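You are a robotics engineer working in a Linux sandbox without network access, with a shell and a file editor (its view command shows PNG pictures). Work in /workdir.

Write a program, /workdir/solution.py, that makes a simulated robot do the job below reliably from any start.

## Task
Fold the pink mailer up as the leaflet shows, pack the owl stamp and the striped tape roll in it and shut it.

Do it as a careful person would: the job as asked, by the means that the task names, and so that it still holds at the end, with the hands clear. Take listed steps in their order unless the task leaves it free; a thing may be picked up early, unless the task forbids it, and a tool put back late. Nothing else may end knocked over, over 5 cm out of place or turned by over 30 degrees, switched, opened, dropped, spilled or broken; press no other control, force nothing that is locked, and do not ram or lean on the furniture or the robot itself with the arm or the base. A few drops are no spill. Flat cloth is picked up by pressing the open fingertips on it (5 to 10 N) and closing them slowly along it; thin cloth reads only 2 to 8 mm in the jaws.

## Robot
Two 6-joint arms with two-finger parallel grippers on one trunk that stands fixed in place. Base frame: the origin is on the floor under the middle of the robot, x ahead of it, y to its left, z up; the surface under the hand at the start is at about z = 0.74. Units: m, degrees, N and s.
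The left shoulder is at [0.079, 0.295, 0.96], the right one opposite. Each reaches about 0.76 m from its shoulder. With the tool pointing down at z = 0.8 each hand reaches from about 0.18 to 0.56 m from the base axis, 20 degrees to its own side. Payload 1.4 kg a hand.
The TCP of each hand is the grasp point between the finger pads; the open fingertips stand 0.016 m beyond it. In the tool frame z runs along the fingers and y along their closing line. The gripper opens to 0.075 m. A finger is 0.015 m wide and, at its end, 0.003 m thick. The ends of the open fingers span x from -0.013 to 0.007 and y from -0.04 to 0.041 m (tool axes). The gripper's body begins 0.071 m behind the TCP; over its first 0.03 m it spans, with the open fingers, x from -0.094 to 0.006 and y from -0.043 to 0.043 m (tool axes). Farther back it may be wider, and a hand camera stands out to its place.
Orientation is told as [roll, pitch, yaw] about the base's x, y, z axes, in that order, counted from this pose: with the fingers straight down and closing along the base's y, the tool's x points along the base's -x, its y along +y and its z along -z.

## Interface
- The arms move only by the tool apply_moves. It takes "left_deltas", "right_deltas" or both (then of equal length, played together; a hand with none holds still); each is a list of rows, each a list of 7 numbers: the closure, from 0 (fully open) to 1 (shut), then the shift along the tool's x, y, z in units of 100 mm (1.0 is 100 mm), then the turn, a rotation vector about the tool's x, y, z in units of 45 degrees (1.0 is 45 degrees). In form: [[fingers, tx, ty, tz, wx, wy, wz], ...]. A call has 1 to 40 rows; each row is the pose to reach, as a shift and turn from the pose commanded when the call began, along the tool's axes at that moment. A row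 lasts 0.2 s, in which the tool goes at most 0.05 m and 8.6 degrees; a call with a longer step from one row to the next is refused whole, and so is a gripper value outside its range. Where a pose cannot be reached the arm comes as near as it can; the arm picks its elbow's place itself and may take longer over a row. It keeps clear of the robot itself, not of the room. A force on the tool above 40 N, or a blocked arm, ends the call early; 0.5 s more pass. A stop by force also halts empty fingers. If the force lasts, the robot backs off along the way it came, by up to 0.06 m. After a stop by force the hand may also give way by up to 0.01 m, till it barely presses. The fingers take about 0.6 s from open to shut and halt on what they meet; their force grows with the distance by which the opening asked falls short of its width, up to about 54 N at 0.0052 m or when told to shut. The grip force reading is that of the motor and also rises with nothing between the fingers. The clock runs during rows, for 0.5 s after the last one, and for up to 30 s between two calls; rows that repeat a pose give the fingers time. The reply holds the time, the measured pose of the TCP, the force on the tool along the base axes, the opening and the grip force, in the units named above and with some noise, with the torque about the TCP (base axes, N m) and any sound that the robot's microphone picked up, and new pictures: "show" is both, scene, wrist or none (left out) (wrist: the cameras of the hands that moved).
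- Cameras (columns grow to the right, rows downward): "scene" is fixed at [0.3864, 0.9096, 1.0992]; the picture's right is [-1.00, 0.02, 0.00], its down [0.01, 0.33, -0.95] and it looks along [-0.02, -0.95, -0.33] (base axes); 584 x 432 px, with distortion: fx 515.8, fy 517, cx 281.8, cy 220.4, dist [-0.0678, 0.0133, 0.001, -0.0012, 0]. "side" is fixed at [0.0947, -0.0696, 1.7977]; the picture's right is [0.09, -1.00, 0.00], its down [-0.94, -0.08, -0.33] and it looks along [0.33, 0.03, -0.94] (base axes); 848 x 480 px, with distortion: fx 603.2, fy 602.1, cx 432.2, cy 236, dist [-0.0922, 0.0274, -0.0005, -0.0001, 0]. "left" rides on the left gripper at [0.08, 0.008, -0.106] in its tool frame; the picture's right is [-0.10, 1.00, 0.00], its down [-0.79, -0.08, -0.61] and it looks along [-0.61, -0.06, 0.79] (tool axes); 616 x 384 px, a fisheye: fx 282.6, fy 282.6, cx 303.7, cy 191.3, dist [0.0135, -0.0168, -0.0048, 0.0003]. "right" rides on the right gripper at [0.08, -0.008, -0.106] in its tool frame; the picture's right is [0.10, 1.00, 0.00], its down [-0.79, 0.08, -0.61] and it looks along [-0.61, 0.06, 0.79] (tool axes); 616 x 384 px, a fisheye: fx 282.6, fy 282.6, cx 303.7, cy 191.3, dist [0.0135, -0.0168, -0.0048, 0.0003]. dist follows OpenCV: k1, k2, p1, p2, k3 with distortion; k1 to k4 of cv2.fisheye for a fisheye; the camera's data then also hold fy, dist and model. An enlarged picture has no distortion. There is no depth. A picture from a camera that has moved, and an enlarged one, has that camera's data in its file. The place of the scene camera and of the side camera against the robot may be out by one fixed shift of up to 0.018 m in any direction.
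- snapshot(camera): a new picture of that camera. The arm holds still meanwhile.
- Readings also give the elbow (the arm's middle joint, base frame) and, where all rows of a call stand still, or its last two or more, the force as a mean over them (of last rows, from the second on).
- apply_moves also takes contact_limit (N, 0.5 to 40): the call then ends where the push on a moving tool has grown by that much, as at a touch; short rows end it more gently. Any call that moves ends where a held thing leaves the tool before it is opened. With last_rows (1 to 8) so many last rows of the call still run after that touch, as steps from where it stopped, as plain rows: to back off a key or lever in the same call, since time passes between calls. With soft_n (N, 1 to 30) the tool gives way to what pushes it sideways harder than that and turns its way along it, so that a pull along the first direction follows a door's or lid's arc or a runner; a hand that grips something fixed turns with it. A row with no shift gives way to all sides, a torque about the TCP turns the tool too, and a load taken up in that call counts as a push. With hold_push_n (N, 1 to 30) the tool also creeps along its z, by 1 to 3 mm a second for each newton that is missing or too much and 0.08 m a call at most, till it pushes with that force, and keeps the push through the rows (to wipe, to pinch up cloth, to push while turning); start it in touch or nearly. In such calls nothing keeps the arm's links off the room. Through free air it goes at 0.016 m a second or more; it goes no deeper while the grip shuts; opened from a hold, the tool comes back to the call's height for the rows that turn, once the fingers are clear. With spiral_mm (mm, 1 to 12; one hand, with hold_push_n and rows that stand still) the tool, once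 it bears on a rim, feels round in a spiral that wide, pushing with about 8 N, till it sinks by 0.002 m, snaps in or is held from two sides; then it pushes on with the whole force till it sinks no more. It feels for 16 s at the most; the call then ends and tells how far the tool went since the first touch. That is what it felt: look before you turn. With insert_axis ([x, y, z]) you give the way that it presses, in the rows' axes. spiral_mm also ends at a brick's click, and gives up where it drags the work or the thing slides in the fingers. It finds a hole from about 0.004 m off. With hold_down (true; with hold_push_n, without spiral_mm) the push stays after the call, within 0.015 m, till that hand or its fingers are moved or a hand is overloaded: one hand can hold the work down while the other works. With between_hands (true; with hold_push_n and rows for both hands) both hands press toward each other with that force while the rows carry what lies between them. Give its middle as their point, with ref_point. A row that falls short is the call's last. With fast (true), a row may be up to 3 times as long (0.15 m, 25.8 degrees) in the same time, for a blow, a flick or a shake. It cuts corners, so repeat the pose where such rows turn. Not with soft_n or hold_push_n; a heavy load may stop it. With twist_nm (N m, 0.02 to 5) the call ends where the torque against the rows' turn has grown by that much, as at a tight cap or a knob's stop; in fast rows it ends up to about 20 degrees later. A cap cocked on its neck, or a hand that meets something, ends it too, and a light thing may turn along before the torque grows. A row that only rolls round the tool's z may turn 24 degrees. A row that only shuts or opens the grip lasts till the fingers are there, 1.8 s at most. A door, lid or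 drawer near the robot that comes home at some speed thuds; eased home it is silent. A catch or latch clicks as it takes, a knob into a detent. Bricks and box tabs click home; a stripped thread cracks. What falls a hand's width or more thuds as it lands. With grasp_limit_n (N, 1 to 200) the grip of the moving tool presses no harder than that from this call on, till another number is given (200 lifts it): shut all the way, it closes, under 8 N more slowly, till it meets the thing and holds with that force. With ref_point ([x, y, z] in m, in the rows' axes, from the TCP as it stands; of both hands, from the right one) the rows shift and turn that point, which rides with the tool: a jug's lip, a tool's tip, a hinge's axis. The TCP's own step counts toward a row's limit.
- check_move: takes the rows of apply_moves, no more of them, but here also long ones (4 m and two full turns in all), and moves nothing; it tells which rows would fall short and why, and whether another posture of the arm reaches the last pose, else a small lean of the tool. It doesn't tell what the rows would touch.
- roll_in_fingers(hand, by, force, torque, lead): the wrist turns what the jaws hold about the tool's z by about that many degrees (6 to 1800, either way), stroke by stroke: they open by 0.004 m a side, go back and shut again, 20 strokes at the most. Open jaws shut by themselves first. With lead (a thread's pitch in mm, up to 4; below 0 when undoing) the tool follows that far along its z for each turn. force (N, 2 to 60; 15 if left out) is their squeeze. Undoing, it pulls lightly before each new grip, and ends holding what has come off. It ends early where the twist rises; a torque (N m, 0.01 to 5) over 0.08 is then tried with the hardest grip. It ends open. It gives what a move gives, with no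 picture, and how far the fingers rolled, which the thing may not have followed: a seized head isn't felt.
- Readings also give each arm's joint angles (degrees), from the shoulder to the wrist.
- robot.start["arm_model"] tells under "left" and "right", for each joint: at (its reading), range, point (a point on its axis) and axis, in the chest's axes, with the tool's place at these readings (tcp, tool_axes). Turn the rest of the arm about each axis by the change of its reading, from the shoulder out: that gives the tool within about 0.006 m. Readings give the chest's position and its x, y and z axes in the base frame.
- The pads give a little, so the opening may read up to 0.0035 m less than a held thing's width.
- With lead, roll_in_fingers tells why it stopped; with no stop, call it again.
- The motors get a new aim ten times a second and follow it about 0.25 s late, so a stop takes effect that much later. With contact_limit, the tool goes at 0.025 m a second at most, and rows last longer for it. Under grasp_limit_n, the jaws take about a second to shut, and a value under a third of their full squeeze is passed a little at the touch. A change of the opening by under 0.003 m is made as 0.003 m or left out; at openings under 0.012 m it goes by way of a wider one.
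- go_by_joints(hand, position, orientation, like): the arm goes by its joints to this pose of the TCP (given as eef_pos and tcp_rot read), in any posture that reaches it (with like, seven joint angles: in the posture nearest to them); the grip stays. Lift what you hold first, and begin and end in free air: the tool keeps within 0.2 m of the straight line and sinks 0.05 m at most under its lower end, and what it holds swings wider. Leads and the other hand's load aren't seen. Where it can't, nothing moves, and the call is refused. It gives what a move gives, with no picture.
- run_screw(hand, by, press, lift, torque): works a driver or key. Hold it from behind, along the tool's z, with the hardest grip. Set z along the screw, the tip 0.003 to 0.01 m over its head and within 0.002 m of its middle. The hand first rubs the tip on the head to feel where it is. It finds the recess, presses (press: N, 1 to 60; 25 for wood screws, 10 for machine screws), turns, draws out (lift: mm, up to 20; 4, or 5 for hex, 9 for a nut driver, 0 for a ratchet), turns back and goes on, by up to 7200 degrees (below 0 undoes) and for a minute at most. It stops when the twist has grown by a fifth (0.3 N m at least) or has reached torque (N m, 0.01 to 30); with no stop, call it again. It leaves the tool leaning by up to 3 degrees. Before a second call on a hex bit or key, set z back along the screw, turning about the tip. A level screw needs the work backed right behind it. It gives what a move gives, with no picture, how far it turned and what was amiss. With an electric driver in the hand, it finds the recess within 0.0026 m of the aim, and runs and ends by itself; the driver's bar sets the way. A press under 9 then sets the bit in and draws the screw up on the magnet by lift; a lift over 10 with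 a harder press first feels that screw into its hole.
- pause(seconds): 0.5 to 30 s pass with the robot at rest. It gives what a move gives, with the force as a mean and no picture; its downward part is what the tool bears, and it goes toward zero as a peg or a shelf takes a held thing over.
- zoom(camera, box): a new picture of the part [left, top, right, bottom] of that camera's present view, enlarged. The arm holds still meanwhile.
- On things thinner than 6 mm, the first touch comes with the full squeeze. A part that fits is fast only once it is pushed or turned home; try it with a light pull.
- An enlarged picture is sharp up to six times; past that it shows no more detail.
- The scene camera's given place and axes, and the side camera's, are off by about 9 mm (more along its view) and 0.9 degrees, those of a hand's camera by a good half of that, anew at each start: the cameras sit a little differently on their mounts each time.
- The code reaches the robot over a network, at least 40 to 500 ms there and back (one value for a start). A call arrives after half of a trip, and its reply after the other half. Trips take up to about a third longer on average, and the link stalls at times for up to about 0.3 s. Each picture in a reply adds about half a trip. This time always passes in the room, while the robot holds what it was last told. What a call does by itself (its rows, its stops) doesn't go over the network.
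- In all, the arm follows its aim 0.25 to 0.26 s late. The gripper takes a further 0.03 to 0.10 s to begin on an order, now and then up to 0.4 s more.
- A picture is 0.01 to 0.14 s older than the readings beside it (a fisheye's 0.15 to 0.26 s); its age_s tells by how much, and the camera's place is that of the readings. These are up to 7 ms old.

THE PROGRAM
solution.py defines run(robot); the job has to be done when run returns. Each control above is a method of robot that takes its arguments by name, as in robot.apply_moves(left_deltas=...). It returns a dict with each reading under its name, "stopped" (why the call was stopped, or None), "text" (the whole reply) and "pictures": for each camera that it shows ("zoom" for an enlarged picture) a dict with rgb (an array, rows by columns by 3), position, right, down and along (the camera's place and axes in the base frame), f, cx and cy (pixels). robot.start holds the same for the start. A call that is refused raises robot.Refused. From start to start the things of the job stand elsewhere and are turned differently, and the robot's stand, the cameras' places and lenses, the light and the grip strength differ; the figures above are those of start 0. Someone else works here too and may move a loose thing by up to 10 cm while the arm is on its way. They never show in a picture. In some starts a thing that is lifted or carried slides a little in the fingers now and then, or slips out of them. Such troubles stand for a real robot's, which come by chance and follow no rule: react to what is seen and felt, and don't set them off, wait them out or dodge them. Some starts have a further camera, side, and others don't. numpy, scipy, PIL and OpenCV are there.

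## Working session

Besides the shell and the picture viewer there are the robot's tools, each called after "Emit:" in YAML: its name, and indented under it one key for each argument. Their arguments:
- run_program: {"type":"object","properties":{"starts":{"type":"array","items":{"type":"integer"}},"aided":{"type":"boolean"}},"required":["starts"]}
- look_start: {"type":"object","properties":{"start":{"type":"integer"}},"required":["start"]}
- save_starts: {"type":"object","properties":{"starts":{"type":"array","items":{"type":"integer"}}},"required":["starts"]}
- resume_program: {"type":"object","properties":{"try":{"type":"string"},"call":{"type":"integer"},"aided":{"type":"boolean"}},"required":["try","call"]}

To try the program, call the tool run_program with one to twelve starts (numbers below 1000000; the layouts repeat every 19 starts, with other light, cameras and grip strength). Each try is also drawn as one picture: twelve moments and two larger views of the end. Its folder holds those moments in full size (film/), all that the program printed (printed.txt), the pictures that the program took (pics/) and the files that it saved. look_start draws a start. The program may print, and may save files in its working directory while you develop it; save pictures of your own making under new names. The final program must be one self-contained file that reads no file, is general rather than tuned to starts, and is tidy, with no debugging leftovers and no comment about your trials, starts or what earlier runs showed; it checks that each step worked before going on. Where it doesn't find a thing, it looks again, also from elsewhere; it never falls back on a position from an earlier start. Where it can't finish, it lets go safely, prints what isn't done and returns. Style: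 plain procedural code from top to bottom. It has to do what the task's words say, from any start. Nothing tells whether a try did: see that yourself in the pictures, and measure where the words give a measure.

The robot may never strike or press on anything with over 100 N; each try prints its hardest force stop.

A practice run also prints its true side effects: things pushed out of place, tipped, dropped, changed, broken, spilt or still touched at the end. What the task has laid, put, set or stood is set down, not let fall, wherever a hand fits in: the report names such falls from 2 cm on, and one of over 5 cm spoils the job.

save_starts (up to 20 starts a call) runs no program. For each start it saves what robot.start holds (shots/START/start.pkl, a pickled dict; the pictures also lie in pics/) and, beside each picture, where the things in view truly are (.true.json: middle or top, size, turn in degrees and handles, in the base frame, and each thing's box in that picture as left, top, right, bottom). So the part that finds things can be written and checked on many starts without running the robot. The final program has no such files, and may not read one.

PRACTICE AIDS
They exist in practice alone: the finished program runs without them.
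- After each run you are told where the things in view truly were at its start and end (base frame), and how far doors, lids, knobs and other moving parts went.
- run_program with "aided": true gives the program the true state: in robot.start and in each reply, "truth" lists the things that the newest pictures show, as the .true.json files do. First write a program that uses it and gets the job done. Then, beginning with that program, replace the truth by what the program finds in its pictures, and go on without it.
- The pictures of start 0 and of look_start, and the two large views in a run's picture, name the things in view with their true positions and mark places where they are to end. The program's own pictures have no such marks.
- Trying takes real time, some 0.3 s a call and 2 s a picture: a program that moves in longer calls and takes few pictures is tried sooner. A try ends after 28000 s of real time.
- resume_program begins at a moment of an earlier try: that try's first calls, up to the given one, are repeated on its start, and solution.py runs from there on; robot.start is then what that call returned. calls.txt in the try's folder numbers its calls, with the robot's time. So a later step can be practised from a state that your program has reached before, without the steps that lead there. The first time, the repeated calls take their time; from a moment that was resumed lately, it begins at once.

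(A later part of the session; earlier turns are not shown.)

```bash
def drag_ways(turn, sign, lean, path):
    """With nothing to take hold of, the shut fingers press on the blank's middle and slide it."""
    ways, cost = press_ways(np.array([0, 0.06, 0]), rot(UP, turn) @ U, 1., sign, lean, 9)
    pull = pushing(ways[3], ways[3].force + 3 * unit((np.linalg.inv(S.box) @ path[-1])[:3, 3]))
    return ways + [taken_along(M, pull) for M in path[:-1]] + [taken_along(path[-1], w) for w in ways[::-1]], cost


def carry(path):
    """Slides the mailer along a path, or as far along it as one grasp allows."""
    for share in (1, 0.7, 0.45, 0.25):
        part = path[:int(np.ceil(len(path) * share))]
        ways = [group for name, at in handles() for group in options(carry_ways, product([name], [at], (1, -1), range(-45, 46, 15), [part]), moved=card_but([name]))]
        found = best(S.box, [(ways or options(drag_ways, product(range(0, 180, 30), (1, -1), (-15, 0, 15), [part]), moved=card_but()), None)])
        if found and found.room > 0.005:
            break
    if not found:
        raise Trouble('the mailer cannot be moved')
    S.room = found.room  #D
    h, ways = approach(found.worker)
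    settle(h, ways[1], 0.002)
    follow(0.006, rest=1, **{h: ways[2:4]})
    before = true_pose(h)
    follow(0.012, 4, rest=1, **{h: ways[4:-3]})
    if handles():
        settle(h, ways[-4], 0.003)
    after = true_pose(h)
    line('carried', h, TIP)  #D
    follow(0.01, **{h: ways[-3:]})
    R = rotv(logr(after[:3, :3] @ before[:3, :3].T) * UP)
    S.box = T((apply(after, TIP) - R @ apply(before, TIP)) * [1, 1, 0], R) @ S.box
    loosen(0.008, 3)
    check(h)
E
python3 - <<'E'
s=open('/workdir/dev/p/core.py').read()
s=s.replace('''def corner(R, toward''','''def grip_for(gap):
    return float(np.clip(1 - gap / (2 * HALF_OPEN), 0, 1))


def corner(R, toward''')
s=s.replace("S = SimpleNamespace(carrying=None, clicks=0)","S = SimpleNamespace(carrying=None, clicks=0, places={}, packed={}, folds=())")
open('/workdir/dev/p/core.py','w').write(s)
s=open('/workdir/dev/p/model.py').read()
s=s.replace("MOVES_WITH = ","BACK_EARS, FRONT_EARS, INNER_WALLS, WINGS = [[side + k for side in SIDE] for k in (' back ear', ' front ear', ' inner wall', ' lid wing')]\nMOVES_WITH = ")
open('/workdir/dev/p/model.py','w').write(s)
s=open('/workdir/dev/p/world.py').read()
s=s.replace('''    """Finds a fold's angle within a range."""''','''    """Finds a fold's angle within a range; gives how much of the flap's outline speaks for it."""''')
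s=s.replace("    expect(name, angles[np.argmax(scores)], 3)","    expect(name, angles[np.argmax(scores)], 3)\n    D.scan = ' '.join('%d' % x for x in scores[::2])  #D\n    return max(scores)")
s=s.replace("    S.holding = dict.fromkeys(HANDS)\n","    S.holding = dict.fromkeys(HANDS)\n")
open('/workdir/dev/p/world.py','w').write(s)
E
cat > ops.py <<'E'


# ---------------------------------------------------------------- folding flaps

CREASE_STIFFNESS = 1.9


def kept(angle):
    """The fold that a crease keeps after it was bent this far."""
    return 0.575 * max(angle - 9, 0)


def moment(name, angle):
    """What it takes to hold a crease at this angle."""
    if name == 'front wall':
        return 0.22 * ramp(angle - S.angles[name], 0, 12)
    return CREASE_STIFFNESS * PANELS[name].width * np.radians(max(0, angle - max(S.angles[name], kept(angle))))


def side_of(name):
    return SIDE[name.split()[0]]


def flip_ways(name, at, sign, lean):
    hinge, out, _, axis = crease(name, at)
    behind = 0.01 if name in INNER_WALLS else 0.008
    span = PANELS[name].length + behind
    grip = grip_for(span + 0.005)
    R = rot(axis, -np.degrees(CARD / span) - 0.5) @ frame(rot(out, lean) @ -UP, sign * axis)
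    finger = -np.sign(R[:, 1] @ out)
    tip = np.array([corner(R, -UP)[0], finger * HALF_OPEN * (1 - grip), 0.016])
    place = hinge - behind * out + HALF * UP
    ways = [way(place + z * UP, R, grip, tip) for z in (0.06, 0.005, -0.003)]
    ways.append(way(place + 0.25 * span * out - 0.002 * UP, R, grip, tip - 0.25 * span * finger * V, -17 * UP))
    tip = tip * [1, 0, 1] + finger * (span / 2 + 0.001) * V
    ways += [way(place - 0.001 * out, rot(axis, a) @ R, grip, tip, -17 * UP) for a in np.linspace(3, 45, 8)]
    return ways + [shifted(ways[-1], 0.04 * (UP - ways[-1].pose[:3, 2]))], abs(lean) * 1e-4


def flip(names):
    """One finger presses behind a flat flap's crease, the other grips its edge, and the hand tips the flap up."""
    def jobs():
        spots = {name: [0.0775] if name in BACK_EARS else [-0.028, 0.028] if name in INNER_WALLS else [-0.045, 0.045] for name in names}
        return [(options(flip_ways, product([name], spots[name], (1, -1), LEANS), card_but()), None) for name in names]

    o, _ = plan(jobs)
    S.folds = o.choice[:1]
    h, ways = approach(o)
    settle(h, ways[1])
    follow(0.003, rest=1, **{h: ways[2]})
    follow(0.005, rest=1, **{h: ways[3]})
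    line('press', h, ways[1].point, h, ways[1].point * [1, -1, 1])  #D
    for w in ways[3:-1]:
        w.grip += 0.25
    follow(rest=1, limit=11, **{h: ways[3]})
    follow(0.01, 3, **{h: ways[4:-1]})
    line('turn', h, ways[4].point)  #D
    R, wide = ways[-2].pose[:3, :3], min(S.last[h + '_opening'] / 2 + 0.004, HALF_OPEN)
    tip = ways[-2].point * [1, 0, 1] + np.sign(ways[-2].point[1]) * wide * V
    free = way(in_box(h, tip - np.sign(tip[1]) * 0.004 * V), R, grip_for(2 * wide), tip)
    follow(rest=1, limit=200, **{h: pushing(free, -6 * UP)})
    follow(**{h: [shifted(free, z * UP) for z in (0.015, 0.06)]})
    expect(o.choice[0], kept(38), 5)
    check(h, *S.folds)


def sweep_ways(name, at, tilt, lean, roll, end):
    """The shut fingers get under a raised flap, lift its edge with their side and push it over with their tip."""
    hinge, out, up, axis = crease(name, at)
    length, begin = PANELS[name].length, S.angles[name]
    R = frame(-up - np.tan(np.radians(tilt)) * out + np.tan(np.radians(lean)) * axis, -out) @ rot(UP, roll)
    tip = corner(np.eye(3), R.T @ rot(axis, 90 - tilt) @ up)
    shank = unit(np.array([0.0065 if tip[0] > 0.004 else tip[0] * 1.2, tip[1] * 2.2, 0]) - tip)
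    rise = R @ shank
    steep = np.degrees(np.arctan2(rise @ up, rise @ out))
    floor = 0.002 + (R @ (tip - corner(R, -up))) @ up
    ways = []
    for a in np.linspace(begin, end, 2 + int((end - begin) / 8)):
        along, normal = rot(axis, a) @ out, rot(axis, a) @ up
        if a < steep:
            deep = np.clip((length * along @ up - floor) / (rise @ up), 0.003, 0.013)
            point, radius, push = tip + shank * deep, length, rot(axis, steep) @ up
        else:
            point, radius, push = corner(R, normal), length - 0.013, normal
        ways.append(way(hinge + radius * along - HALF * normal, R, 1., point, moment(name, a) / radius * push / (push @ normal)))
    ways = [shifted(ways[0], 0.02 * out + 0.035 * up), shifted(ways[0], 0.015 * out + 0.002 * up), *ways]
    return ways if steep < 70 else None, steep * 2e-4 + abs(lean) * 1e-4


def sweep_job(name):
    if name == 'front wall':
        spots, end, holds = (-0.045, -0.025, 0.025, 0.045), 134, [(u * U + 0.032 * V, U) for u in (-0.04, 0, 0.04)]
    else:
        spots, end, holds = [0.0775], 165, [(-side_of(name) * u * U + 0.083 * V, across) for u in (0, 0.03) for across in (U, V)]
    swept = [card_points(carried(name), **{name: a}) for a in (70, 100, 130, 150, 165)]
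    return (options(sweep_ways, product([name], spots, (25, 35, 45), range(-30, 31, 15), range(-90, 91, 30), [end]), card_but(carried(name)), most=200),
            options(press_ways, [(*spot, 0.6, sign, lean, 17) for spot, sign, lean in product(holds, (1, -1), range(-30, 31, 10))], card_but((), *swept)))


def sweep(names):
    """Folds a raised flap far over, so that it springs back to upright, while the other hand holds the blank down."""
    o, helper = plan(lambda: [sweep_job(name) for name in names])
    name, at, end = o.choice[0], o.choice[1], o.choice[-1]
    S.folds = carried(name)
    hold(helper)
    h, ways = approach(o)
    hinge, out, up, axis = crease(name, at)
    settle(h, ways[1], 0.0015)
    track(h, ways[2:])
    if name == 'front wall':
        # Its ears meet the blank now, so the wall takes a firm push and some time.
        last = ways[-1]
        follow(0.002, **{h: [way(hinge + rot(axis, a) @ (apply(last.pose, last.point) - hinge), last.pose[:3, :3], 1., last.point,
                                 min(12, 5 + a) * unit(-up - 0.35 * out)) for a in range(5, 26, 5)]})
        line('hard', h, last.point, helper.hand, TIP)  #D
        note(S.robot.pause(seconds=30))
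        line('waited', h, last.point)  #D
        for ear in FRONT_EARS:
            expect(ear, -22, 10)
    S.trim[h] *= 0
    back = [pushing(w, w.force * t) for w, t in zip(ways[::-1], np.linspace(1, 0, 1 + int((end - kept(end) + 12) / 8)))]
    follow(0.008, **{h: back + [shifted(back[-1], 0.015 * out + 0.01 * up), shifted(back[-1], 0.03 * out + 0.06 * up)]})
    expect(name, 89, 6)
    let_go(helper.hand)
    check(h, *S.folds)


def curl_ways(name, at, radius, sign, lean):
    """One open finger takes a flap round its upright crease; then both pinch it against the panel that it hangs on."""
    hinge, out, up, axis = crease(name, at)
    rising = axis * np.sign(axis @ UP)
    c, s = cs(lean)
    R = frame(-c * rising - s * out, sign * (c * out - s * rising))
    finger, ways = np.sign(R[:, 1] @ up), []
    ahead = R.T @ -out * 0.018 * np.tan(np.radians(max(0, 41 - lean))) * (sign > 0)
    for a in [*np.arange(S.angles[name], 150, 12), 158]:
        along, normal = rot(axis, a) @ out, rot(axis, a) @ up
        place = hinge + radius * along - HALF * normal
        grip = grip_for(radius + 0.018 if a < 100 else (place - hinge) @ up + HALF + 0.003 * ramp(a, 140, 100))
        push = moment(name, a) / radius * normal
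        ways.append(way(place, R, grip, corner(R, normal, grip, finger) + ahead * ramp(a, 0, 25), push if a < 100 else (push @ out) * out))
    ways.append(way(hinge - radius * out + 0.003 * up, R, 1., corner(R, -out) * [1, 0, 1] + ahead))
    behind = shifted(ways[0], (0.018 * cs(min(S.angles[name], 0))[1] - 0.011) * up)
    return [shifted(behind, -0.03 * R[:, 2] - 0.015 * up), shifted(behind, -0.015 * R[:, 2] - 0.005 * up), behind, *ways], 0.3 * np.linalg.norm(ahead)


def curl_job(name):
    at, radius, held, spots, force, most = ((-0.0856, 0.033, 'front wall', (0.022, 0.04), 12, 84) if name in FRONT_EARS
                                            else (0.1745, 0.038, 'tuck flap', (0, 0.02, 0.04), 2, 180))
    swept = [card_points([name], **{name: a}) for a in (45, 90, 135, 172)]
    touched = [name, PANELS[name].parent, held]
    holds = product([held], [-side_of(name) * u for u in spots], (1, -1), range(-60, 61, 15), [force], [most])
    return (options(curl_ways, product([name], [at], [radius], (1, -1), range(0, 91, 15)), card_but(touched), np.concatenate([card_points(touched), *swept])),
            options(clamp_ways, holds, card_but([held], *swept), card_points([held])))


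def curl(names):
    """Folds a flap on an upright panel right over while the other hand steadies the panel."""
    o, helper = plan(lambda: [curl_job(name) for name in names])
    name, held = o.choice[0], helper.choice[0]
    S.folds, set_before = [held, name], S.angles[held]
    hold(helper)
    expect(held, min(set_before, helper.choice[-1]), 3)
    check(helper.hand)
    h, ways = approach(o)
    follow(0.01, **{h: ways[1]})
    settle(h, ways[2], 0.002)
    track(h, ways[3:-1])
    follow(0.005, rest=3, **{h: ways[-1]})
    line('pinched', h, ways[-1].point, helper.hand, TIP)  #D
    S.trim[h] *= 0
    back = [pushing(w, NO_FORCE) for w in ways[-2:-9:-1] if w not in ways[:3]]
    follow(0.008, **{h: back + [shifted(back[-1], -0.07 * back[-1].pose[:3, 2])]})
    let_go(helper.hand)
    expect(name, 93, 6)
    expect(held, set_before, 2)
    check(h, name)


# ---------------------------------------------------------------- back wall and sides

def raise_ways(ear, sign, lean, fold, end):
    """The hand takes a back ear and turns the back wall up by it."""
    hinge, out, up, axis = crease(ear, 0.076)
    along, free, back = rot(axis, fold) @ out, rot(axis, S.angles[ear]) @ out, np.cross(up, U)
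    c, s = cs(lean)
    R = frame(-c * along - s * back, sign * back)
    ways = [way(hinge + r * free, R, 0.5) for r in (0.07, 0.056)] + [way(hinge + 0.024 * along, R, grip) for grip in (0.5, 1.)]
    hinge, out, up, axis = crease('back wall', side_of(ear) * 0.085)
    for a in np.linspace(S.angles['back wall'], end, 10)[1:]:
        turn = rot(axis, a - S.angles['back wall'])
        pose = T(hinge - turn @ hinge, turn) @ ways[3].pose
        lever = np.interp(a, [50, 87], [0.06, 0.0264])
        at = hinge - lever * V
        ways.append(way(at, pose[:3, :3], 1., apply(np.linalg.inv(pose), at), -moment('back wall', a) / lever * UP))
    return ways, abs(fold - 88) * 1.5e-4 + (87 - end) * 1e-3


def raisings(ear, ends):
    moving = carried('back wall')
    return options(raise_ways, product([ear], (-1, 1), range(12, 61, 8), (100, 88, 76), ends), card_but(moving), moved=card_points(set(moving) - {ear}))


def raise_wall(o):
    h, ways = approach(o)
    settle(h, ways[1], 0.002)
    follow(0.005, rest=1, **{h: ways[2:4]})
    line('clamped', h, TIP)  #D
    follow(0.008, 3, rest=1, **{h: ways[4:]})
    line('raised %s' % np.round(apply(ways[-1].pose, TIP) * 1000), h, TIP)  #D
    return h, ways


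def free_ear(h):
    """Opens a hand where it stands and draws it back along its fingers."""
    S.trim[h] *= 0
    here = np.linalg.inv(S.box) @ true_pose(h)
    free = way(apply(here, TIP), here[:3, :3], S.grip[h])
    follow(0.005, **{h: free})
    free.grip = 0.5
    follow(0.008, **{h: [free, free, shifted(free, -0.035 * here[:3, 2]), shifted(free, -0.05 * here[:3, 2] + 0.01 * UP)]})
    S.holding[h] = None


def crease_back_wall(_):
    """Stands the back wall up and lets it spring back half way."""
    o, _ = plan(lambda: [(raisings(ear, (87, 72)), None) for ear in BACK_EARS])
    S.folds, begin, end = ['back wall', o.choice[0]], S.angles['back wall'], o.choice[-1]
    h, ways = raise_wall(o)
    note(S.robot.pause(seconds=30))
    line('waited', h, TIP)  #D
    angles = np.linspace(begin, end, 10)
    follow(0.008, 3, **{h: [pushing(w, w.force * ramp(a, kept(end), end)) for w, a in zip(ways[:2:-1], angles[::-1]) if a > kept(end) - 4]})
    line('down', h, TIP)  #D
    free_ear(h)
    expect('back wall', kept(end), 5)
    expect(o.choice[0], S.angles[o.choice[0]], 5)
    check(h, *S.folds)


def side_panels(side):
    return [side + k for k in (' outer wall', ' wall top', ' inner wall')]


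# Stages of rolling a side: steps, the three folds, the finger's place on the inner wall, its push and the hand's tilt.
ROLL = [(2, 2, 9, 36, 0.047, 1.5, 45), (5, 48, 10, 36, 0.047, 1.2, 24), (4, 88, 3, 21, 0.008, 1.8, 20), (2, 92, 15, 36, 0.008, 9, 15),
        (6, 91, 102, 38, 0.010, 10, 9), (2, 90, 70, 27, 0.014, 4, 15), (2, 88, 64, 25, 0.05, 1.5, 15), (2, 90, 88, 32, 0.052, 2.8, 3),
        (3, 90, 96, 61, 0.054, 2.8, -6), (2, 90, 79, 89, 0.054, 0, -3), (2, 90, 70, 110, 0.054, 0, 0)]
SCRAPE = 5
DOUBLE_WALL = (0.0098, 0.0094, 0.0101, 0.009)


def side_ways(side, at, sign, lean, steepest):
    """One finger lifts a side flap and takes it over the ears; the other comes down outside, and both pinch the double wall."""
    names, (outer, _, inner) = side_panels(side), [PANELS[k] for k in side_panels(side)]
    out, axis = outer.out, outer.axis
    upright, ways = frame(rot(out, lean) @ -UP, sign * axis), []
    finger = -np.sign(upright[:, 1] @ out)
    stages = [np.array([*[S.angles[k] for k in names], 0.047, 0, 45])]
    for steps, *stage in ROLL:
        stages += list(np.linspace(stages[-1], stage, steps + 1)[1:])
    for *folds, radius, force, tilt in stages:
        M, total = np.linalg.multi_dot([folded(k, a) for k, a in zip(names, folds)]), sum(folds)
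        R, normal = rot(axis, -min(tilt, steepest)) @ upright, M[:3, 2]
        edge, shank = apply(M, inner.hinge + at * V + inner.length * out - HALF * UP), unit([0, 0.2 * finger, -1])
        if R @ shank @ normal > 0 and total < 90:
            floor = 0.002 + R @ (corner(R, normal) - corner(R, -UP)) @ UP
            place, along = edge, shank * np.clip((edge[2] - floor) / (R @ shank)[2], 0.003, inner.length - radius)
        else:
            place, along = edge - (inner.length - radius) * M[:3, :3] @ out, 0
        grip = grip_for((outer.hinge - place) @ out / abs(R[:, 1] @ out) + np.interp(total, [185, 205, 250, 270], [0.01, 0.003, 0.002, 0.002]))
        ways.append(way(place, R, grip, corner(R, normal, grip, finger) + along, force * (normal if total < 180 else normal * UP)))
    ways[-1].grip = grip_for(DOUBLE_WALL[0])
    ways.append(pushing(ways[-1], -9 * UP))
    return [shifted(ways[0], 0.02 * out + 0.035 * UP), shifted(ways[0], 0.018 * out + 0.002 * UP), *ways], abs(lean) * 5e-5


def side_job(side):
    """Till a side locks the back wall, the other hand holds that up by its far ear; then it holds the box by a wall."""
    far, inside = OTHER[side], [side + ' front ear', side + ' back ear']
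    choices = product([side], (-0.028, -0.014, 0, 0.014), (1, -1), range(-30, 31, 10), (30, 45))
    workers = options(side_ways, choices, card_but(side_panels(side) + inside, **{'back wall': 87}))
    if far not in S.locked:
        return workers, raisings(far + ' back ear', [87])
    front = product(['front wall'], [SIDE[far] * u for u in (0.02, 0.045)], (1, -1), range(-60, 61, 15), [10])
    flank = product([far + ' outer wall'], (-0.02, 0, 0.02), (1, -1), range(-60, 61, 15), [10])
    return workers, (options(clamp_ways, front, card_but(['front wall']), card_points(['front wall']))
                     + options(clamp_ways, flank, card_but(side_panels(far) + [far + ' front ear', far + ' back ear'])))


def roll_side(sides):
    """Rolls a side over the ears till its tab clicks into the slot."""
    o, helper = plan(lambda: [side_job(side) for side in sides])
    side = o.choice[0]
    S.folds = ['back wall', *side_panels(side)]
    if S.locked:
        hold(helper)
    else:
        raise_wall(helper)
        S.holding[helper.hand] = True
        expect('back wall', 86, 3)
        expect(helper.choice[0], helper.choice[3], 4)
    check(helper.hand)
    h, ways = approach(o)
    settle(h, ways[1], 0.0015)
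    track(h, ways[2:-SCRAPE], 0.004)
    S.trim[h] *= 0.3
    S.clicks = 0
    for w in ways[-SCRAPE:-1]:
        follow(0.004, 3, rest=1, **{h: w})
        line('scrape %s g%.1f' % (np.round(apply(w.pose, w.point) * 1000), S.last[h + '_grasp_force']), h, w.point)  #D
    seat_tab(h, ways[-1].pose[:3, :3])
    for name, angle in zip(side_panels(side) + [side + ' front ear', side + ' back ear'], (90, 81, 99, 90, 90)):
        expect(name, angle, 1.5)
    check(h)
    if not S.clicks:
        raise Trouble('the tab has not clicked')
    press_top(side, h)
    (let_go if S.locked else free_ear)(helper.hand)
    S.locked.append(side)
    check(helper.hand)


def seat_tab(h, R):
    """The fingers slide down the loosely pinched double wall till its tab clicks into the slot."""
    S.trim[h] *= 0
    flat, low = in_box(h) * [1, 1, 0], corner(R, -UP)
    for i, gap in enumerate(DOUBLE_WALL):
        if S.clicks:
            break
        if i or in_box(h, low)[2] < 0.014:
            top = way(flat + 0.028 * UP, R, grip_for(0.016))
            follow(0.006, **{h: [way(in_box(h), R, top.grip), top]})
            follow(rest=2, **{h: way(flat + 0.028 * UP, R, grip_for(gap))})
        begin = in_box(h)[2]
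        for force in (4, 7, 10, 13):
            follow(0.004, rest=1, **{h: way(flat + (begin - 0.007) * UP, R, grip_for(gap), force=-force * UP)})
            line('slide %.1f %d g%.1f' % (gap * 1000, force, S.last[h + '_grasp_force']), h, TIP)  #D
            if in_box(h)[2] < begin - 0.007:
                break
        follow(0.01, **{h: way(in_box(h), R, grip_for(gap), force=-2 * UP)})
    free = way(in_box(h), R, grip_for(0.024))
    follow(0.01, **{h: [free, free, shifted(free, 0.075 * UP)]})


def press_top(side, h):
    """Presses the top of a double wall, which sends the tab right home."""
    spots = [SIDE[side] * 0.083 * U + v * V + 0.064 * UP for v in (-0.025, -0.01, 0.005)]
    presses = options(press_ways, product(spots, [V, U], [0.75, 1.], (1, -1), range(-30, 31, 10), [15]), card_but(side_panels(side)), hands=[h])
    found = [o for o in rated(presses, S.box) if (o.choice[1] is V) == (o.choice[2] < 1) and arm_room(o.balls, balls_now(OTHER[h])) > 0.008]
    if found:
        hold(found[0])
        let_go(h)
        for name in side_panels(side):
            expect(name, 90, 1)


# ---------------------------------------------------------------- the lid

def bend_ways(at, sign, lean, turn, end=122):
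    """The hand takes the tuck flap and turns it over, bearing down on the lid; it opens, and one finger presses the flap on."""
    ways, cost = clamp_ways('tuck flap', at, sign, lean)
    hinge, out, up, axis = crease('tuck flap', at)
    fold = apply(np.linalg.inv(ways[3].pose), hinge)
    ways, held = ways[:4], ways[3].pose[:3, :3]
    for a in np.linspace(S.angles['tuck flap'], turn, 8):
        R = rot(axis, a - S.angles['tuck flap']) @ held
        ways.append(way(hinge + 0.004 * ramp(a, 0, 20) * up, R, 1., fold, -5 * out - 1.5 * ramp(a, 0, 20) * up))
    finger = -np.sign(held[:, 1] @ up)

    def on_flap(a, gap, force):
        along, normal = rot(axis, a) @ out, rot(axis, a) @ up
        tip = corner(R, -(rot(axis, turn) @ out), grip_for(gap), finger) * [1, 0, 1] + finger * gap / 2 * V
        return way(hinge + 0.015 * up + 0.039 * along - HALF * normal, R, grip_for(gap), tip, force * (-out - 0.3 * up))

    ways += [on_flap(a, 0.04, 4.5) for a in np.linspace(turn + 2, end + 9, 7)]
    ways += [on_flap(a, 0.04, force) for a, force in ((end - 10, 3), (end - 30, 1.5))] + [on_flap(55, 0.07, 0)]
    return ways + [shifted(ways[-1], 0.012 * out - 0.045 * R[:, 2])], cost + (75 - turn) * 3e-4


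def bend_tuck(_):
    o, _ = plan(lambda: [(options(bend_ways, product((-0.04, 0, 0.04), (1, -1), range(-60, 61, 15), (60, 75)), card_but(['tuck flap'])), None)])
    S.folds = ['lid', 'tuck flap']
    h, ways = approach(o)
    settle(h, ways[1], 0.002)
    follow(0.005, rest=1, **{h: ways[2:4]})
    follow(0.004, 3, **{h: ways[4:12]})
    line('turned', h, ways[11].point)  #D
    track(h, ways[12:19])
    note(S.robot.pause(seconds=20))
    line('waited', h, ways[18].point)  #D
    S.trim[h] *= 0
    follow(0.008, **{h: ways[19:]})
    expect('tuck flap', 66, 6)
    expect('lid', S.angles['lid'] + 7, 4)
    loosen(0.01, 2)
    check(h, *S.folds)


def on_lid(lid, tuck, name, v):
    """A point on the outside of the lid or of the tuck flap, with the lid this far over from upright."""
    M = folded('back wall', S.angles['back wall']) @ folded('lid', lid + 90 - S.angles['back wall'])
    return apply(M if name == 'lid' else M @ folded(name, tuck), v * V)


# Stages of shutting: the lid's lean, the tuck flap's fold and the push down.
SHUT = [(11, 78, 1.5), (15, 94, 2.5), (16, 106, 3), (17, 117, 3.5), (19, 128, 4), (28, 128, 4), (37, 128, 4.5), (46, 127, 4.5),
        (54, 124, 5), (61, 119, 5), (68, 114, 5.5), (75, 107, 5.5)]


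def close_ways(at, sign, lean, reach):
    """One fingertip presses the tuck flap down; the other meets the lid, and both pinch them into a roof and lead it in."""
    upright, ways = frame(rot(V, lean) @ -UP, sign * U), []
    rear = np.sign(upright[:, 1] @ V)
    lid, tuck = S.angles['lid'] + S.angles['back wall'] - 90, S.angles['tuck flap']

    def tips(place, tilt, gap, down, finger):
        return way(place + at * U, rot(U, tilt) @ upright, grip_for(gap), [corner(upright, -UP)[0], finger * gap / 2, 0.016], -down * UP)

    for a, t, down in [(lid, tuck, 0)] + [(max(a, lid + 3), max(t, tuck + 8) if a < 20 else t, down) for a, t, down in SHUT]:
        front = np.maximum(on_lid(a, t, 'tuck flap', 0.2495), [-1, -0.045, 0.069])
        span = on_lid(a, t, 'lid', 0.2135 - reach) - front
        tilt, gap = np.degrees(np.arctan2(span @ UP, span @ V)), np.linalg.norm(span) + 0.012 * ramp(t, 105, 80)
        ways.append(tips(front, max(tilt, -14), min(0.075, gap), down, -rear))
    for a, share in ((77, 0.8), (82, 0.4), (87, 0.1), (90, 0)):
        ways.append(tips(on_lid(a, 0, 'lid', 0.2135 - reach), tilt * share, gap + 0.012, 6, rear))
    return [shifted(ways[0], 0.035 * UP), shifted(ways[0], 0.008 * UP), *ways], abs(lean) * 1e-4


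def close_lid(_):
    o, _ = plan(lambda: [(options(close_ways, product((-0.015, 0, 0.015), (1, -1), range(-30, 31, 15), [0.045]), card_but(carried('lid') + ['front wall'])), None)])
    S.folds = ['lid', 'tuck flap']
    h, ways = approach(o)
    settle(h, ways[1], 0.002)
    track(h, ways[2:], 0.004)
    S.trim[h] *= 0
    follow(rest=2, **{h: pushing(ways[-1], -10 * UP)})
    line('pressed', h, ways[-1].point)  #D
    follow(0.01, **{h: [pushing(ways[-1], NO_FORCE), shifted(ways[-1], 0.06 * UP)]})
    expect('lid', 90, 3)
    expect('tuck flap', 89, 2)
    loosen(0.01, 2)
    check(h, 'lid')
E
cat > pack.py <<'E'


# ---------------------------------------------------------------- packing

ITEMS = {'owl stamp': 0.042, 'tape roll': 0.048}
PAD = np.array([-0.003, 0, 0.009])
PAD_HEIGHT = 0.011
TRAY_FLOOR = 0.004
SLOT = 0.028


def pick_ways(name, turn, lean):
    M = np.linalg.inv(S.box) @ flat_pose(*S.places[name])
    R = frame(-UP, M[:3, :3] @ rot(UP, turn) @ V) @ rot(V, lean)
    on_tray = (np.abs(apply(np.linalg.inv(flat_pose(*S.places['tray'])), [*S.places[name][:2], TABLE])[:2]) < [0.06, 0.09]).all()
    place = M[:3, 3] + (PAD_HEIGHT + (TRAY_FLOOR if on_tray else CARD * in_mailer(name))) * UP
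    grip = grip_for(ITEMS[name] + (0.008 if in_mailer(name) else 0.02))
    return [way(place + z * UP, R, grip, PAD) for z in (0.1, 0.025, 0)], abs(lean) * 1e-4


def put_ways(name, u, v, sign, lean, tilt):
    R = rot(U, tilt) @ frame(-UP, sign * U) @ rot(V, lean)
    place = np.array([u, v, CARD + PAD_HEIGHT])
    ways = [way(place + 0.085 * UP - tilt * 0.001 * V, R, grip_for(ITEMS[name]), PAD), way(place + 0.012 * UP, R, grip_for(ITEMS[name]), PAD)]
    return ways + [way(place, R, grip_for(ITEMS[name] + 0.004), PAD, -3 * UP)], abs(lean) * 1e-4 + tilt * 5e-4


def in_mailer(name):
    return (np.abs(apply(np.linalg.inv(S.box), [*S.places[name][:2], TABLE])[:2]) < [0.066, 0.036]).all()


def picks(name, **only):
    turns = (0, 180) if name == 'owl stamp' else range(0, 360, 20)
    furnish(without=name)
    found = rated(options(pick_ways, product([name], turns, only.get('leans', range(-45, 46, 15))), card_but(), most=300), S.box, only.get('hands', HANDS))
    furnish()
    return found


def put_job(name, h, leans):
    slots = [-np.sign(at[0]) * SLOT for at in S.packed.values()] or [-SLOT, SLOT]
    return options(put_ways, product([name], slots, (-0.003, 0), (1, -1), leans, (0, 5)), card_but(['base']), hands=[h]), None


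def seek(name):
    """Looks for a thing all over the table, from afar and then from nearer."""
    for attempt in range(5):
        views = overview() if not attempt else [glance(None, apply(np.linalg.inv(S.box), [*S.places['tray'][:2], TABLE]) * (attempt % 2), 90 * attempt)]
        if find_item(views, name, S.places['tray'], 0.16) or find_item(views, name, (0.42, 0, 0), 0.45):
            return
    raise Trouble('the %s is not to be seen' % name)


def holds(h, name):
    return ITEMS[name] - 0.007 < S.last[h + '_opening'] < ITEMS[name] + 0.011


def pick_up(name):
    """Takes a thing with the hand and the lean with which it can also be put into the mailer."""
    def jobs():
        found = [o for o in picks(name) if o.room > 0.006]
        return [put_job(name, h, {o.choice[2] for o in found if o.hand == h}) for h in HANDS]

    seek(name)
    put, _ = plan(jobs)
    h, lean = put.hand, put.choice[4]
    park(OTHER[h])
    for _ in range(4):
        found = picks(name, hands=[h], leans=[lean])
        if not found:
            raise Trouble('the %s is out of reach' % name)
        o, expected = min(found, key=lambda o: apart(S.box @ o.ways[0].pose, S.command[h])[1] * 4e-5 - merit(o.room, o.cost)), S.places[name]
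        go_line(o)  #D
        travel(h, o.ways[0])
        view = picture(h)
        if not (find_item([view], name, expected, 0.025) or find_item([view], name, expected, 0.13)):
            raise Trouble('the %s is not where it was' % name)
        if np.linalg.norm((S.places[name] - expected)[:2]) < 0.012:
            break
    turn = o.choice[1] + expected[2] - S.places[name][2]
    ways, _ = pick_ways(name, turn if name == 'tape roll' else 180 * round(turn / 180), lean)
    settle(h, ways[1], 0.002)
    follow(0.006, rest=1, **{h: ways[2]})
    line('down', h, PAD)  #D
    for w in ways:
        w.grip = 1.
    follow(rest=5, limit=20, **{h: ways[2]})
    line('gripped', h, PAD)  #D
    if not holds(h, name):
        raise Trouble('the %s is not in the fingers' % name)
    S.carrying, S.lean = h, lean
    del S.places[name]
    furnish()
    follow(0.01, **{h: ways[1::-1]})


def put_in(name):
    """Sets the thing in the fingers down in the mailer."""
    h = S.carrying
    found = best(S.box, [put_job(name, h, [S.lean])]) or best(S.box, [put_job(name, h, range(-45, 46, 15))])
    if found is None:
        raise Trouble('no room to put the %s in' % name)
    ways = found.worker.ways
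    go_line(found.worker)  #D
    free = ways[2].grip
    for w in ways:
        w.grip = 1.
    travel(h, ways[0])
    if not look(h, 'scene') or not holds(h, name):
        raise Trouble('the mailer or the %s has shifted' % name)
    settle(h, ways[0], 0.0015)
    line('above', h, PAD)  #D
    track(h, [shifted(ways[1], 0.03 * UP), ways[1]], 0.008)
    follow(0.004, rest=1, **{h: ways[2]})
    line('set', h, PAD)  #D
    S.carrying = None
    for w in ways:
        w.grip = grip_for(max(S.last[h + '_opening'] + 0.0065, 2 * HALF_OPEN * (1 - free)))
    follow(rest=3, limit=200, **{h: ways[2]})
    line('opened', h, PAD)  #D
    follow(0.008, **{h: [pushing(ways[2], NO_FORCE), ways[1], ways[0]]})
    S.packed[name] = found.worker.choice[1:3]
    check(h)


def pack(names):
    """Puts a thing into the mailer and sees that it lies there."""
    name, S.folds = names[0], []
    if S.carrying and not holds(S.carrying, name):
        S.carrying = None
    if not S.carrying:
        pick_up(name)
    put_in(name)
    at = apply(S.box, [*S.packed.pop(name), 0])
    for turn in (90, 0, 180):
        if find_item([glance(None, np.array([0, -0.01, 0.02]), turn)], name, (*at[:2], 0), 0.04) and in_mailer(name):
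            S.packed[name] = apply(np.linalg.inv(S.box), [*S.places.pop(name)[:2], TABLE])[:2]
            return
    raise Trouble('the %s does not lie in the mailer' % name)
E
cat > main.py <<'E'


# ---------------------------------------------------------------- the job

def recover():
    """Frees the hands and takes a fresh look at the mailer and at the folds that were being made."""
    free_hands()
    for h in HANDS:
        park(h)
    loosen(0.015, 5)
    look(*HANDS, *S.fixed, folds=S.folds)


def insist(what, action, left_to_do):
    """Repeats an action on what is left of a step till nothing is."""
    for _ in range(len(left_to_do()) + 3):
        if not left_to_do():
            break
        try:
            action(left_to_do())
            mark(what)  #D
        except (Trouble, S.robot.Refused) as trouble:
            print('Trying again to %s: %s' % (what, trouble))
            troubled()  #D
            recover()
    if left_to_do():
        raise Trouble('could not %s' % what)


def short_of(angle, names):
    return lambda: [name for name in names if S.angles[name] < angle]


STEPS = [('lift the back ears', flip, short_of(9, BACK_EARS)),
         ('fold the back ears', sweep, short_of(78, BACK_EARS)),
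         ('lift the front and side flaps', flip, short_of(9, ['front wall', *INNER_WALLS])),
         ('crease the back wall', crease_back_wall, short_of(38, ['back wall'])),
         ('fold the front wall up', sweep, short_of(83, ['front wall'])),
         ('fold the front ears in', curl, short_of(78, FRONT_EARS)),
         ('lock the sides', roll_side, lambda: [side for side in SIDE if side not in S.locked]),
         ('pack the stamp and the tape', pack, lambda: [name for name in ITEMS if name not in S.packed]),
         ('fold the lid wings', curl, short_of(84, WINGS)),
         ('fold the tuck flap', bend_tuck, short_of(55, ['tuck flap'])),
         ('shut the lid', close_lid, short_of(85, ['lid']))]


def run(robot):
    set_up(robot)
    steps = list(STEPS)
    try:
        survey()
        while steps:
            insist(*steps[0])
            steps.pop(0)
    except (Trouble, robot.Refused) as trouble:
        print('Stopped: %s. Still to do: %s.' % (trouble, ', '.join(step[0] for step in steps)))
        free_hands()
    for h in HANDS:
        park(h)
E
python3 - <<'E'
s=open('/workdir/dev/p/model.py').read()
a=s.index("def panel_frames"); b=s.index("def card_points")
s=s[:a]+'''def folded(name, angle):
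    p = PANELS[name]
    R = rotv(p.axis * np.radians(angle))
    return T(p.hinge - R @ p.hinge, R)


def panel_frames(box, angles):
    frames = {'base': box}
    for name in HINGES:
        frames[name] = frames[PANELS[name].parent] @ folded(name, angles[name])
    return frames


'''+s[b:]
open('/workdir/dev/p/model.py','w').write(s)
s=open('/workdir/dev/p/core.py').read()
s=s.replace("packed={}, folds=())","packed={}, locked=[], folds=())")
open('/workdir/dev/p/core.py','w').write(s)
s=open('/workdir/dev/p/world.py').read()
s=s.replace("    S.holding = dict.fromkeys(HANDS)\n","    S.box, S.holding, S.things = T([0.4, 0.1, TABLE], rot(UP, -90)), dict.fromkeys(HANDS), cKDTree(NOTHING)\n")
open('/workdir/dev/p/world.py','w').write(s)
s=open('/workdir/dev/p/see.py').read()
s=s.replace("    S.box = flat_pose(0.4, 0.1, -90)\n","").replace("[[[3., 0, 0]], *[apply","[NOTHING, *[apply")
open('/workdir/dev/p/see.py','w').write(s)
E
cat > dbg.py <<'E'


# ---------------------------------------------------------------- DEBUG
import pickle, time, base64, zlib
np.set_printoptions(formatter={'all':lambda x:'%g'%x},linewidth=250)
class D: said={}; marks={}; log={}; truth={}; calls=0; scan=''; troubles=0; pics=True; quiet=True
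_note=note
def note(r):
    _note(r); D.calls+=1
    for t in r.get('truth') or []: D.truth[t['name']]=t
    if 'pictures' in r and r['pictures']:
        D.log[D.calls]=dict(r={**r,'pictures':{k:{**p,'rgb':cv2.imencode('.png',p['rgb'])[1]} for k,p in r['pictures'].items()}},state=state(),truth=dict(D.truth))
    msg=[x for x in r['text'].split('\n') if not re.match(r'(time_s|stops so far|left_|right_|chest|(left|right) joints allow|zoom|picture|a new|the picture)',x)]
    if any(msg) and 'left_eef_pos' in r and not r.get('pictures'): print('   MSG',D.calls,[m[:110] for m in msg])
    return r
def state(): return pickle.dumps({k:v for k,v in vars(S).items() if k not in ('robot','last','fixed','arm','things')})
def dump(): pickle.dump(D.log,open('log.pkl','wb')); pickle.dump(D.marks,open('marks.pkl','wb'))
def tang(): return {k:D.truth['pink mailer '+k]['now'] for k in HINGES if 'pink mailer '+k in D.truth}
def tbox():
    t=D.truth['pink mailer']; return T([*t['centre'][:2],TABLE],rot(UP,t['yaw']))
def short(k): return ''.join(w[0] for w in k.split())
def push(h):
    q=joints(h); M,ax,pt=fk(h,q); dq=np.radians(ik(h,S.command[h])[0]-ik(h,reading(h))[0])
    J=np.cross(ax[0],apply(M[0],TIP)-pt[0]); w=1/np.array([.5,.5,.5,.1,.1,.1])
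    return S.box[:3,:3].T@np.linalg.lstsq(J*w[:,None],STIFFNESS*dq*w,rcond=None)[0]
def line(tag,*hp):
    s='%d %s t%.0f'%(D.calls,tag,S.last['time_s'])
    for h,p in zip(hp[::2],hp[1::2]): s+=' %s%s F%s o%.1f'%(h[0],np.round(in_box(h,p)*1000,1),np.round(push(h),1),S.last[h+'_opening']*1000)
    if 'pink mailer' in D.truth:
        t=D.truth['pink mailer']; s+=' box %.0f,%.0f,%g,%g'%(t['centre'][0]*1000,t['centre'][1]*1000,t['yaw'],t['tilt'])
    now=tang(); every='MARK' in tag
    print(s,*['%s=%g'%(short(k),a) for k,a in now.items() if (abs(a)>0.9 if every else abs(a-D.said.get(k,0))>0.45)]); D.said.update({k:a for k,a in now.items() if every or abs(a-D.said.get(k,0))>0.45})
def draw(v,k=2):
    im=cv2.resize(v.pic['rgb'][:,:,::-1],None,fx=k,fy=k,interpolation=cv2.INTER_CUBIC); e=visible_edges(v,S.box,S.angles)
    if len(e.at):
        off,w=match_edges(v,e,3)
        for q,o,ww in zip(e.at,off,w): cv2.circle(im,tuple(((q+0.5)*k-0.5).round().astype(int)),1,(0,255,0) if ww>0 and abs(o)<1.5 else (255,0,0),-1)
    return im
def told(views,share,folds,seen):
    if D.pics:
        for v in views: cv2.imwrite('v%04d_%s.jpg'%(D.calls,v.name),draw(v,2 if v.name in HANDS else 1))
    ta=tang(); bad=['%s:%.0f/%g'%(short(k),S.angles[k],ta.get(k,-1)) for k in HINGES if k in folds or k in ta and abs(S.angles[k]-ta[k])>3]
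    e=np.round((flat_place(S.box)-flat_place(tbox()))*[1000,1000,1]) if 'pink mailer' in D.truth else ''
    line('see %s %.2f e%s %s %s'%(','.join(v.name[0]+v.name[1]*(v.name[0]=='s') for v in views),share,e,' '.join(bad),np.round(seen) if len(seen) else ''))
def item_truth(name):
    t=D.truth.get({'tape roll':'striped tape roll'}.get(name,name)); return t and (np.round(t['centre'],3),t['yaw'],t['tilt'])
def show_places(): print('   places',{k:np.round(p,3) for k,p in S.places.items()},'edge %.3f'%S.edge)
def mark(name):
    D.marks[D.calls]=(name,state(),dict(D.truth),{k:v for k,v in S.last.items() if k not in('pictures','truth')},S.arm,{k:{**p,'rgb':np.zeros((*p['rgb'].shape[:2],0),np.uint8)} for k,p in S.fixed.items()})
    line('== MARK '+name+' cpu%.0f'%time.process_time())
    if name==globals().get('STOP') : raise Stop()
class Stop(Exception): pass
def troubled():
    D.troubles+=1; line('TROUBLE')
    if D.troubles>globals().get('TROUBLES',3): raise Stop()
def go_line(o):
    print('  go',o.hand,'room %.0f/%.0f cost %.0f'%(o.room*1000,getattr(S,'room',0)*1000,o.cost*1000),aims(o.hand,stacked(o.ways),S.box)[0][2].round(),o.make.__name__,*[a if isinstance(a,str) else np.round(a,3) for a in o.choice if not isinstance(a,list)])
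_run=run; _set_up=set_up; _survey=survey
def set_up(robot):
    if 'SAVED' in globals():
        name,st,D.truth,S.last,S.arm,S.fixed=pickle.loads(zlib.decompress(base64.b64decode(SAVED))); vars(S).update(pickle.loads(st)); S.robot=robot; furnish()
        D.calls=SAVED_CALL-1; note(robot.start); del STEPS[:[s[0] for s in STEPS].index(name) if name!='survey' else 0]; return
    _set_up(robot); D.calls=-1; note(robot.start)
    if not globals().get('SIDECAM'): S.fixed.pop('side',None)
def survey():
    if 'SAVED' not in globals(): _survey(); mark('survey')
def run(robot):
    try: _run(robot)
    except Stop: print('STOP')
    finally:
        dump(); print('END cpu%.0f'%time.process_time(),[m[0][:22] for m in D.marks.values()][-1:],'troubles',D.troubles); line('MARK end')
E
cat > mk.sh <<'E'
#!/bin/bash
cd /workdir/dev/p; cat core.py model.py vis.py world.py find.py see.py place.py ops.py pack.py main.py dbg.py > /workdir/solution.py; for a in "$@"; do echo "$a" >> /workdir/solution.py; done; python3 -m py_compile /workdir/solution.py
E
cat > rs.py <<'E'
# usage: rs.py RUN call [setting ...] -> builds solution.py for a resume at the mark at that call (no call: lists the marks)
import sys,pickle,glob,zlib,base64,subprocess
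a=sys.argv[1:]; d=sorted(glob.glob('/workdir/runs/'+a[0]+'*'))[-1]; marks=pickle.load(open(d+'/marks.pkl','rb'))
if len(a)<2: print(d,{c:m[0] for c,m in marks.items()}); sys.exit()
subprocess.run(['./mk.sh',*a[2:]],cwd='/workdir/dev/p',check=True)
open('/workdir/solution.py','a').write('SAVED=%r\nSAVED_CALL=%s\n'%(base64.b64encode(zlib.compress(pickle.dumps(marks[int(a[1])]))),a[1])); print(d.split('/')[-1],'call',a[1],marks[int(a[1])][0])
E
cat > dry.py <<'E'
# dry run of the built solution.py on a perfect kinematic robot: checks planning only.  dry.py start...
import sys,pickle,json,glob,time,os
import numpy as np
from scipy.spatial.transform import Rotation as Rot
from types import SimpleNamespace
src=open('/workdir/solution.py').read(); rooms=pickle.load(open('/workdir/dev/p/rooms.pkl','rb')); os.chdir('/tmp')
class Refused(Exception): pass
class Fake:
    Refused=Refused
    def __init__(s,n):
        s.start=pickle.load(open('/workdir/shots/%d/start.pkl'%n,'rb'))
        s.r={k:v for k,v in s.start.items() if k not in('pictures','truth')}; s.r['text']=''; s.r['stopped']=None
    def apply_moves(s,**k):
        s.r=dict(s.r); n=0
        for h in G['HANDS']:
            if h+'_deltas' in k:
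                R=np.array(k[h+'_deltas']); n=len(R); assert n<=40 and R[:,0].min()>=0 and R[:,0].max()<=1,R[:,0]
                M=[np.eye(4)]+[G['T'](r[1:4]/10,G['rotv'](np.radians(r[4:]*45))) for r in R]
                for a,b in zip(M,M[1:]):
                    d=G['apart'](a,b); assert d[0]<=0.05 and d[1]<=8.6,d
                P=S.command[h]@M[-1]; q=G['ik'](h,P)[0]
                s.r[h+'_eef_pos']=P[:3,3]; s.r[h+'_tcp_rot']=Rot.from_matrix(P[:3,:3]*[-1,1,-1]).as_euler('xyz',degrees=True)
                s.r[h+'_joint angles']=np.insert(q,2,0); s.r[h+'_opening']=0.075*(1-R[-1,0])
        s.r['text']='click'; s.r['time_s']+=0.2*n+0.6; return s.r
    def pause(s,seconds): s.r['time_s']+=seconds; return s.r
for n in map(int,sys.argv[1:]):
    G={}; exec(src,G); S=G['S']; D=G['D']; room=rooms[n]; t0=time.time(); print('=== start',n)
    def survey():
        S.box=G['flat_pose'](*room['box']); S.edge=max(.15,room['leaflet'][0]-.47); S.places.update({k:v for k,v in room.items() if k!='box'}); G['furnish']()
    def overview():
        for h in G['HANDS']: G['park'](h)
    def find_item(views,name,middle,span): S.places.setdefault(name,np.array(middle,float)); return True
    def line(t,*a):
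        if 'MARK' in t and os.environ.get('V'): print(t,'t%.0f'%S.last['time_s'])
    def note(r):
        S.last=r; S.clicks+=1; return r
    def go_line(o,old=G['go_line']):
        if os.environ.get('V'): old(o)
        elif o.make.__name__ not in('press_ways','clamp_ways'): print(' %s:%s%.0f/%.0f'%(o.make.__name__[:3],o.hand[0],min(o.room,getattr(S,'room',1))*1000,o.cost*1000),end='')
    G.update(survey=survey,overview=overview,find_tray=lambda v:None,find_item=find_item,look=lambda *a,**k:True,picture=lambda *a,**k:None,dump=lambda:None,line=line,retrim=lambda *a:0.,holds=lambda *a:True,note=note,go_line=go_line)
    G['run'](Fake(n)); print('sim %.0f real %.0f'%(S.last['time_s'],time.time()-t0),flush=True)
E
./mk.sh; export OMP_NUM_THREADS=1 OPENBLAS_NUM_THREADS=1; V=1 timeout 550 python3 dry.py 6
```

```text
=== start 6
  go left room 23/23 cost 1 [11 59 68 44 86 -3] flip_ways left back ear 0.078 -1 -10
== MARK lift the back ears cpu0 t20
  move [0.419 0.116 -105] -> [0.383 0.136 -105] room 23 cost 0/0 n15 from 7 cost 1
  go left room 54/54 cost 0 [21 59 67 54 90 66] drag_ways 60 1 0
  go left room 21/21 cost 0 [37 71 44 66 93 22] flip_ways right back ear 0.078 1 0
== MARK lift the back ears cpu1 t54
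  go left room 51/32 cost 0 [20 61 64 55 90 5] press_ways [-0.03 0.083 0] [1 0 0] 0.6 1 0 17
  go right room 32/32 cost 11 [23 48 108 -8 56 47] sweep_ways right back ear 0.078 45 0 -90 165
== MARK fold the back ears cpu2 t94
  move [0.384 0.135 -104.998] -> [0.382 0.089 -114.004] room 29 cost 15/11 n32 from None
  go left room 73/73 cost 0 [36 48 82 36 96 20] carry_ways right back ear 0.078 1 -15
  go right room 29/29 cost 1 [39 67 51 58 99 62] press_ways [0.03 0.083 0] [1 0 0] 0.6 1 10 17
  go left room 59/29 cost 14 [-3 66 70 40 41 23] sweep_ways left back ear 0.078 45 30 30 165
== MARK fold the back ears cpu10 t165
  go left room 49/49 cost 2 [2 34 117 12 80 -20] flip_ways left inner wall -0.028 -1 -20
== MARK lift the front and side flaps cpu10 t186
  go right room 21/21 cost 2 [60 44 97 18 91 -7] flip_ways front wall 0.045 -1 -20
== MARK lift the front and side flaps cpu10 t209
  move [0.382 0.089 -114.004] -> [0.401 0.152 -105.09] room 38 cost 4/0 n7 from 16 cost 14
  go left room 91/91 cost 0 [21 47 85 34 88 -3] carry_ways left back ear 0.078 -1 15
  go left room 38/38 cost 4 [50 48 89 37 98 34] flip_ways right inner wall -0.028 1 10
== MARK lift the front and side flaps cpu11 t243
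  move [0.401 0.152 -105.09] -> [0.402 0.159 -127.532] room 40 cost 2/0 n93 from None
  go left room 82/82 cost 0 [11 44 89 32 88 -4] carry_ways left back ear 0.078 -1 15
  go right room 40/40 cost 2 [27 71 53 61 52 59] raise_ways right back ear -1 36 76 87
== MARK crease the back wall cpu13 t316
  move [0.402 0.159 -127.532] -> [0.41 0.125 -131.973] room 23 cost 13/12 n50 from None
  go left room 93/93 cost 0 [13 44 86 36 83 -24] carry_ways left back ear 0.078 -1 -30
  go right room 26/23 cost 2 [49 68 49 64 110 91] press_ways [0.04 0.032 0] [1 0 0] 0.6 1 20 17
  go left room 37/23 cost 11 [-15 35 154 -38 54 73] sweep_ways front wall -0.045 45 0 60 134
== MARK fold the front wall up cpu30 t420
  go right room 26/19 cost 4 [58 45 87 18 96 8] clamp_ways front wall 0.04 -1 30 12 84
  go left room 19/19 cost 0 [-11 58 75 72 72 33] curl_ways left front ear -0.086 0.033 -1 30
END cpu30 ['fold the front wall up'] troubles 0
MARK end t464Traceback (most recent call last):
  File "/workdir/dev/p/dry.py", line 41, in <module>
    G['run'](Fake(n)); print('sim %.0f real %.0f'%(S.last['time_s'],time.time()-t0),flush=True)
    ~~~~~~~~^^^^^^^^^
  File "<string>", line 1977, in run
  File "<string>", line 1903, in run
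  File "<string>", line 1870, in insist
  File "<string>", line 1440, in curl
ValueError: The truth value of an array with more than one element is ambiguous. Use a.any() or a.all()
```

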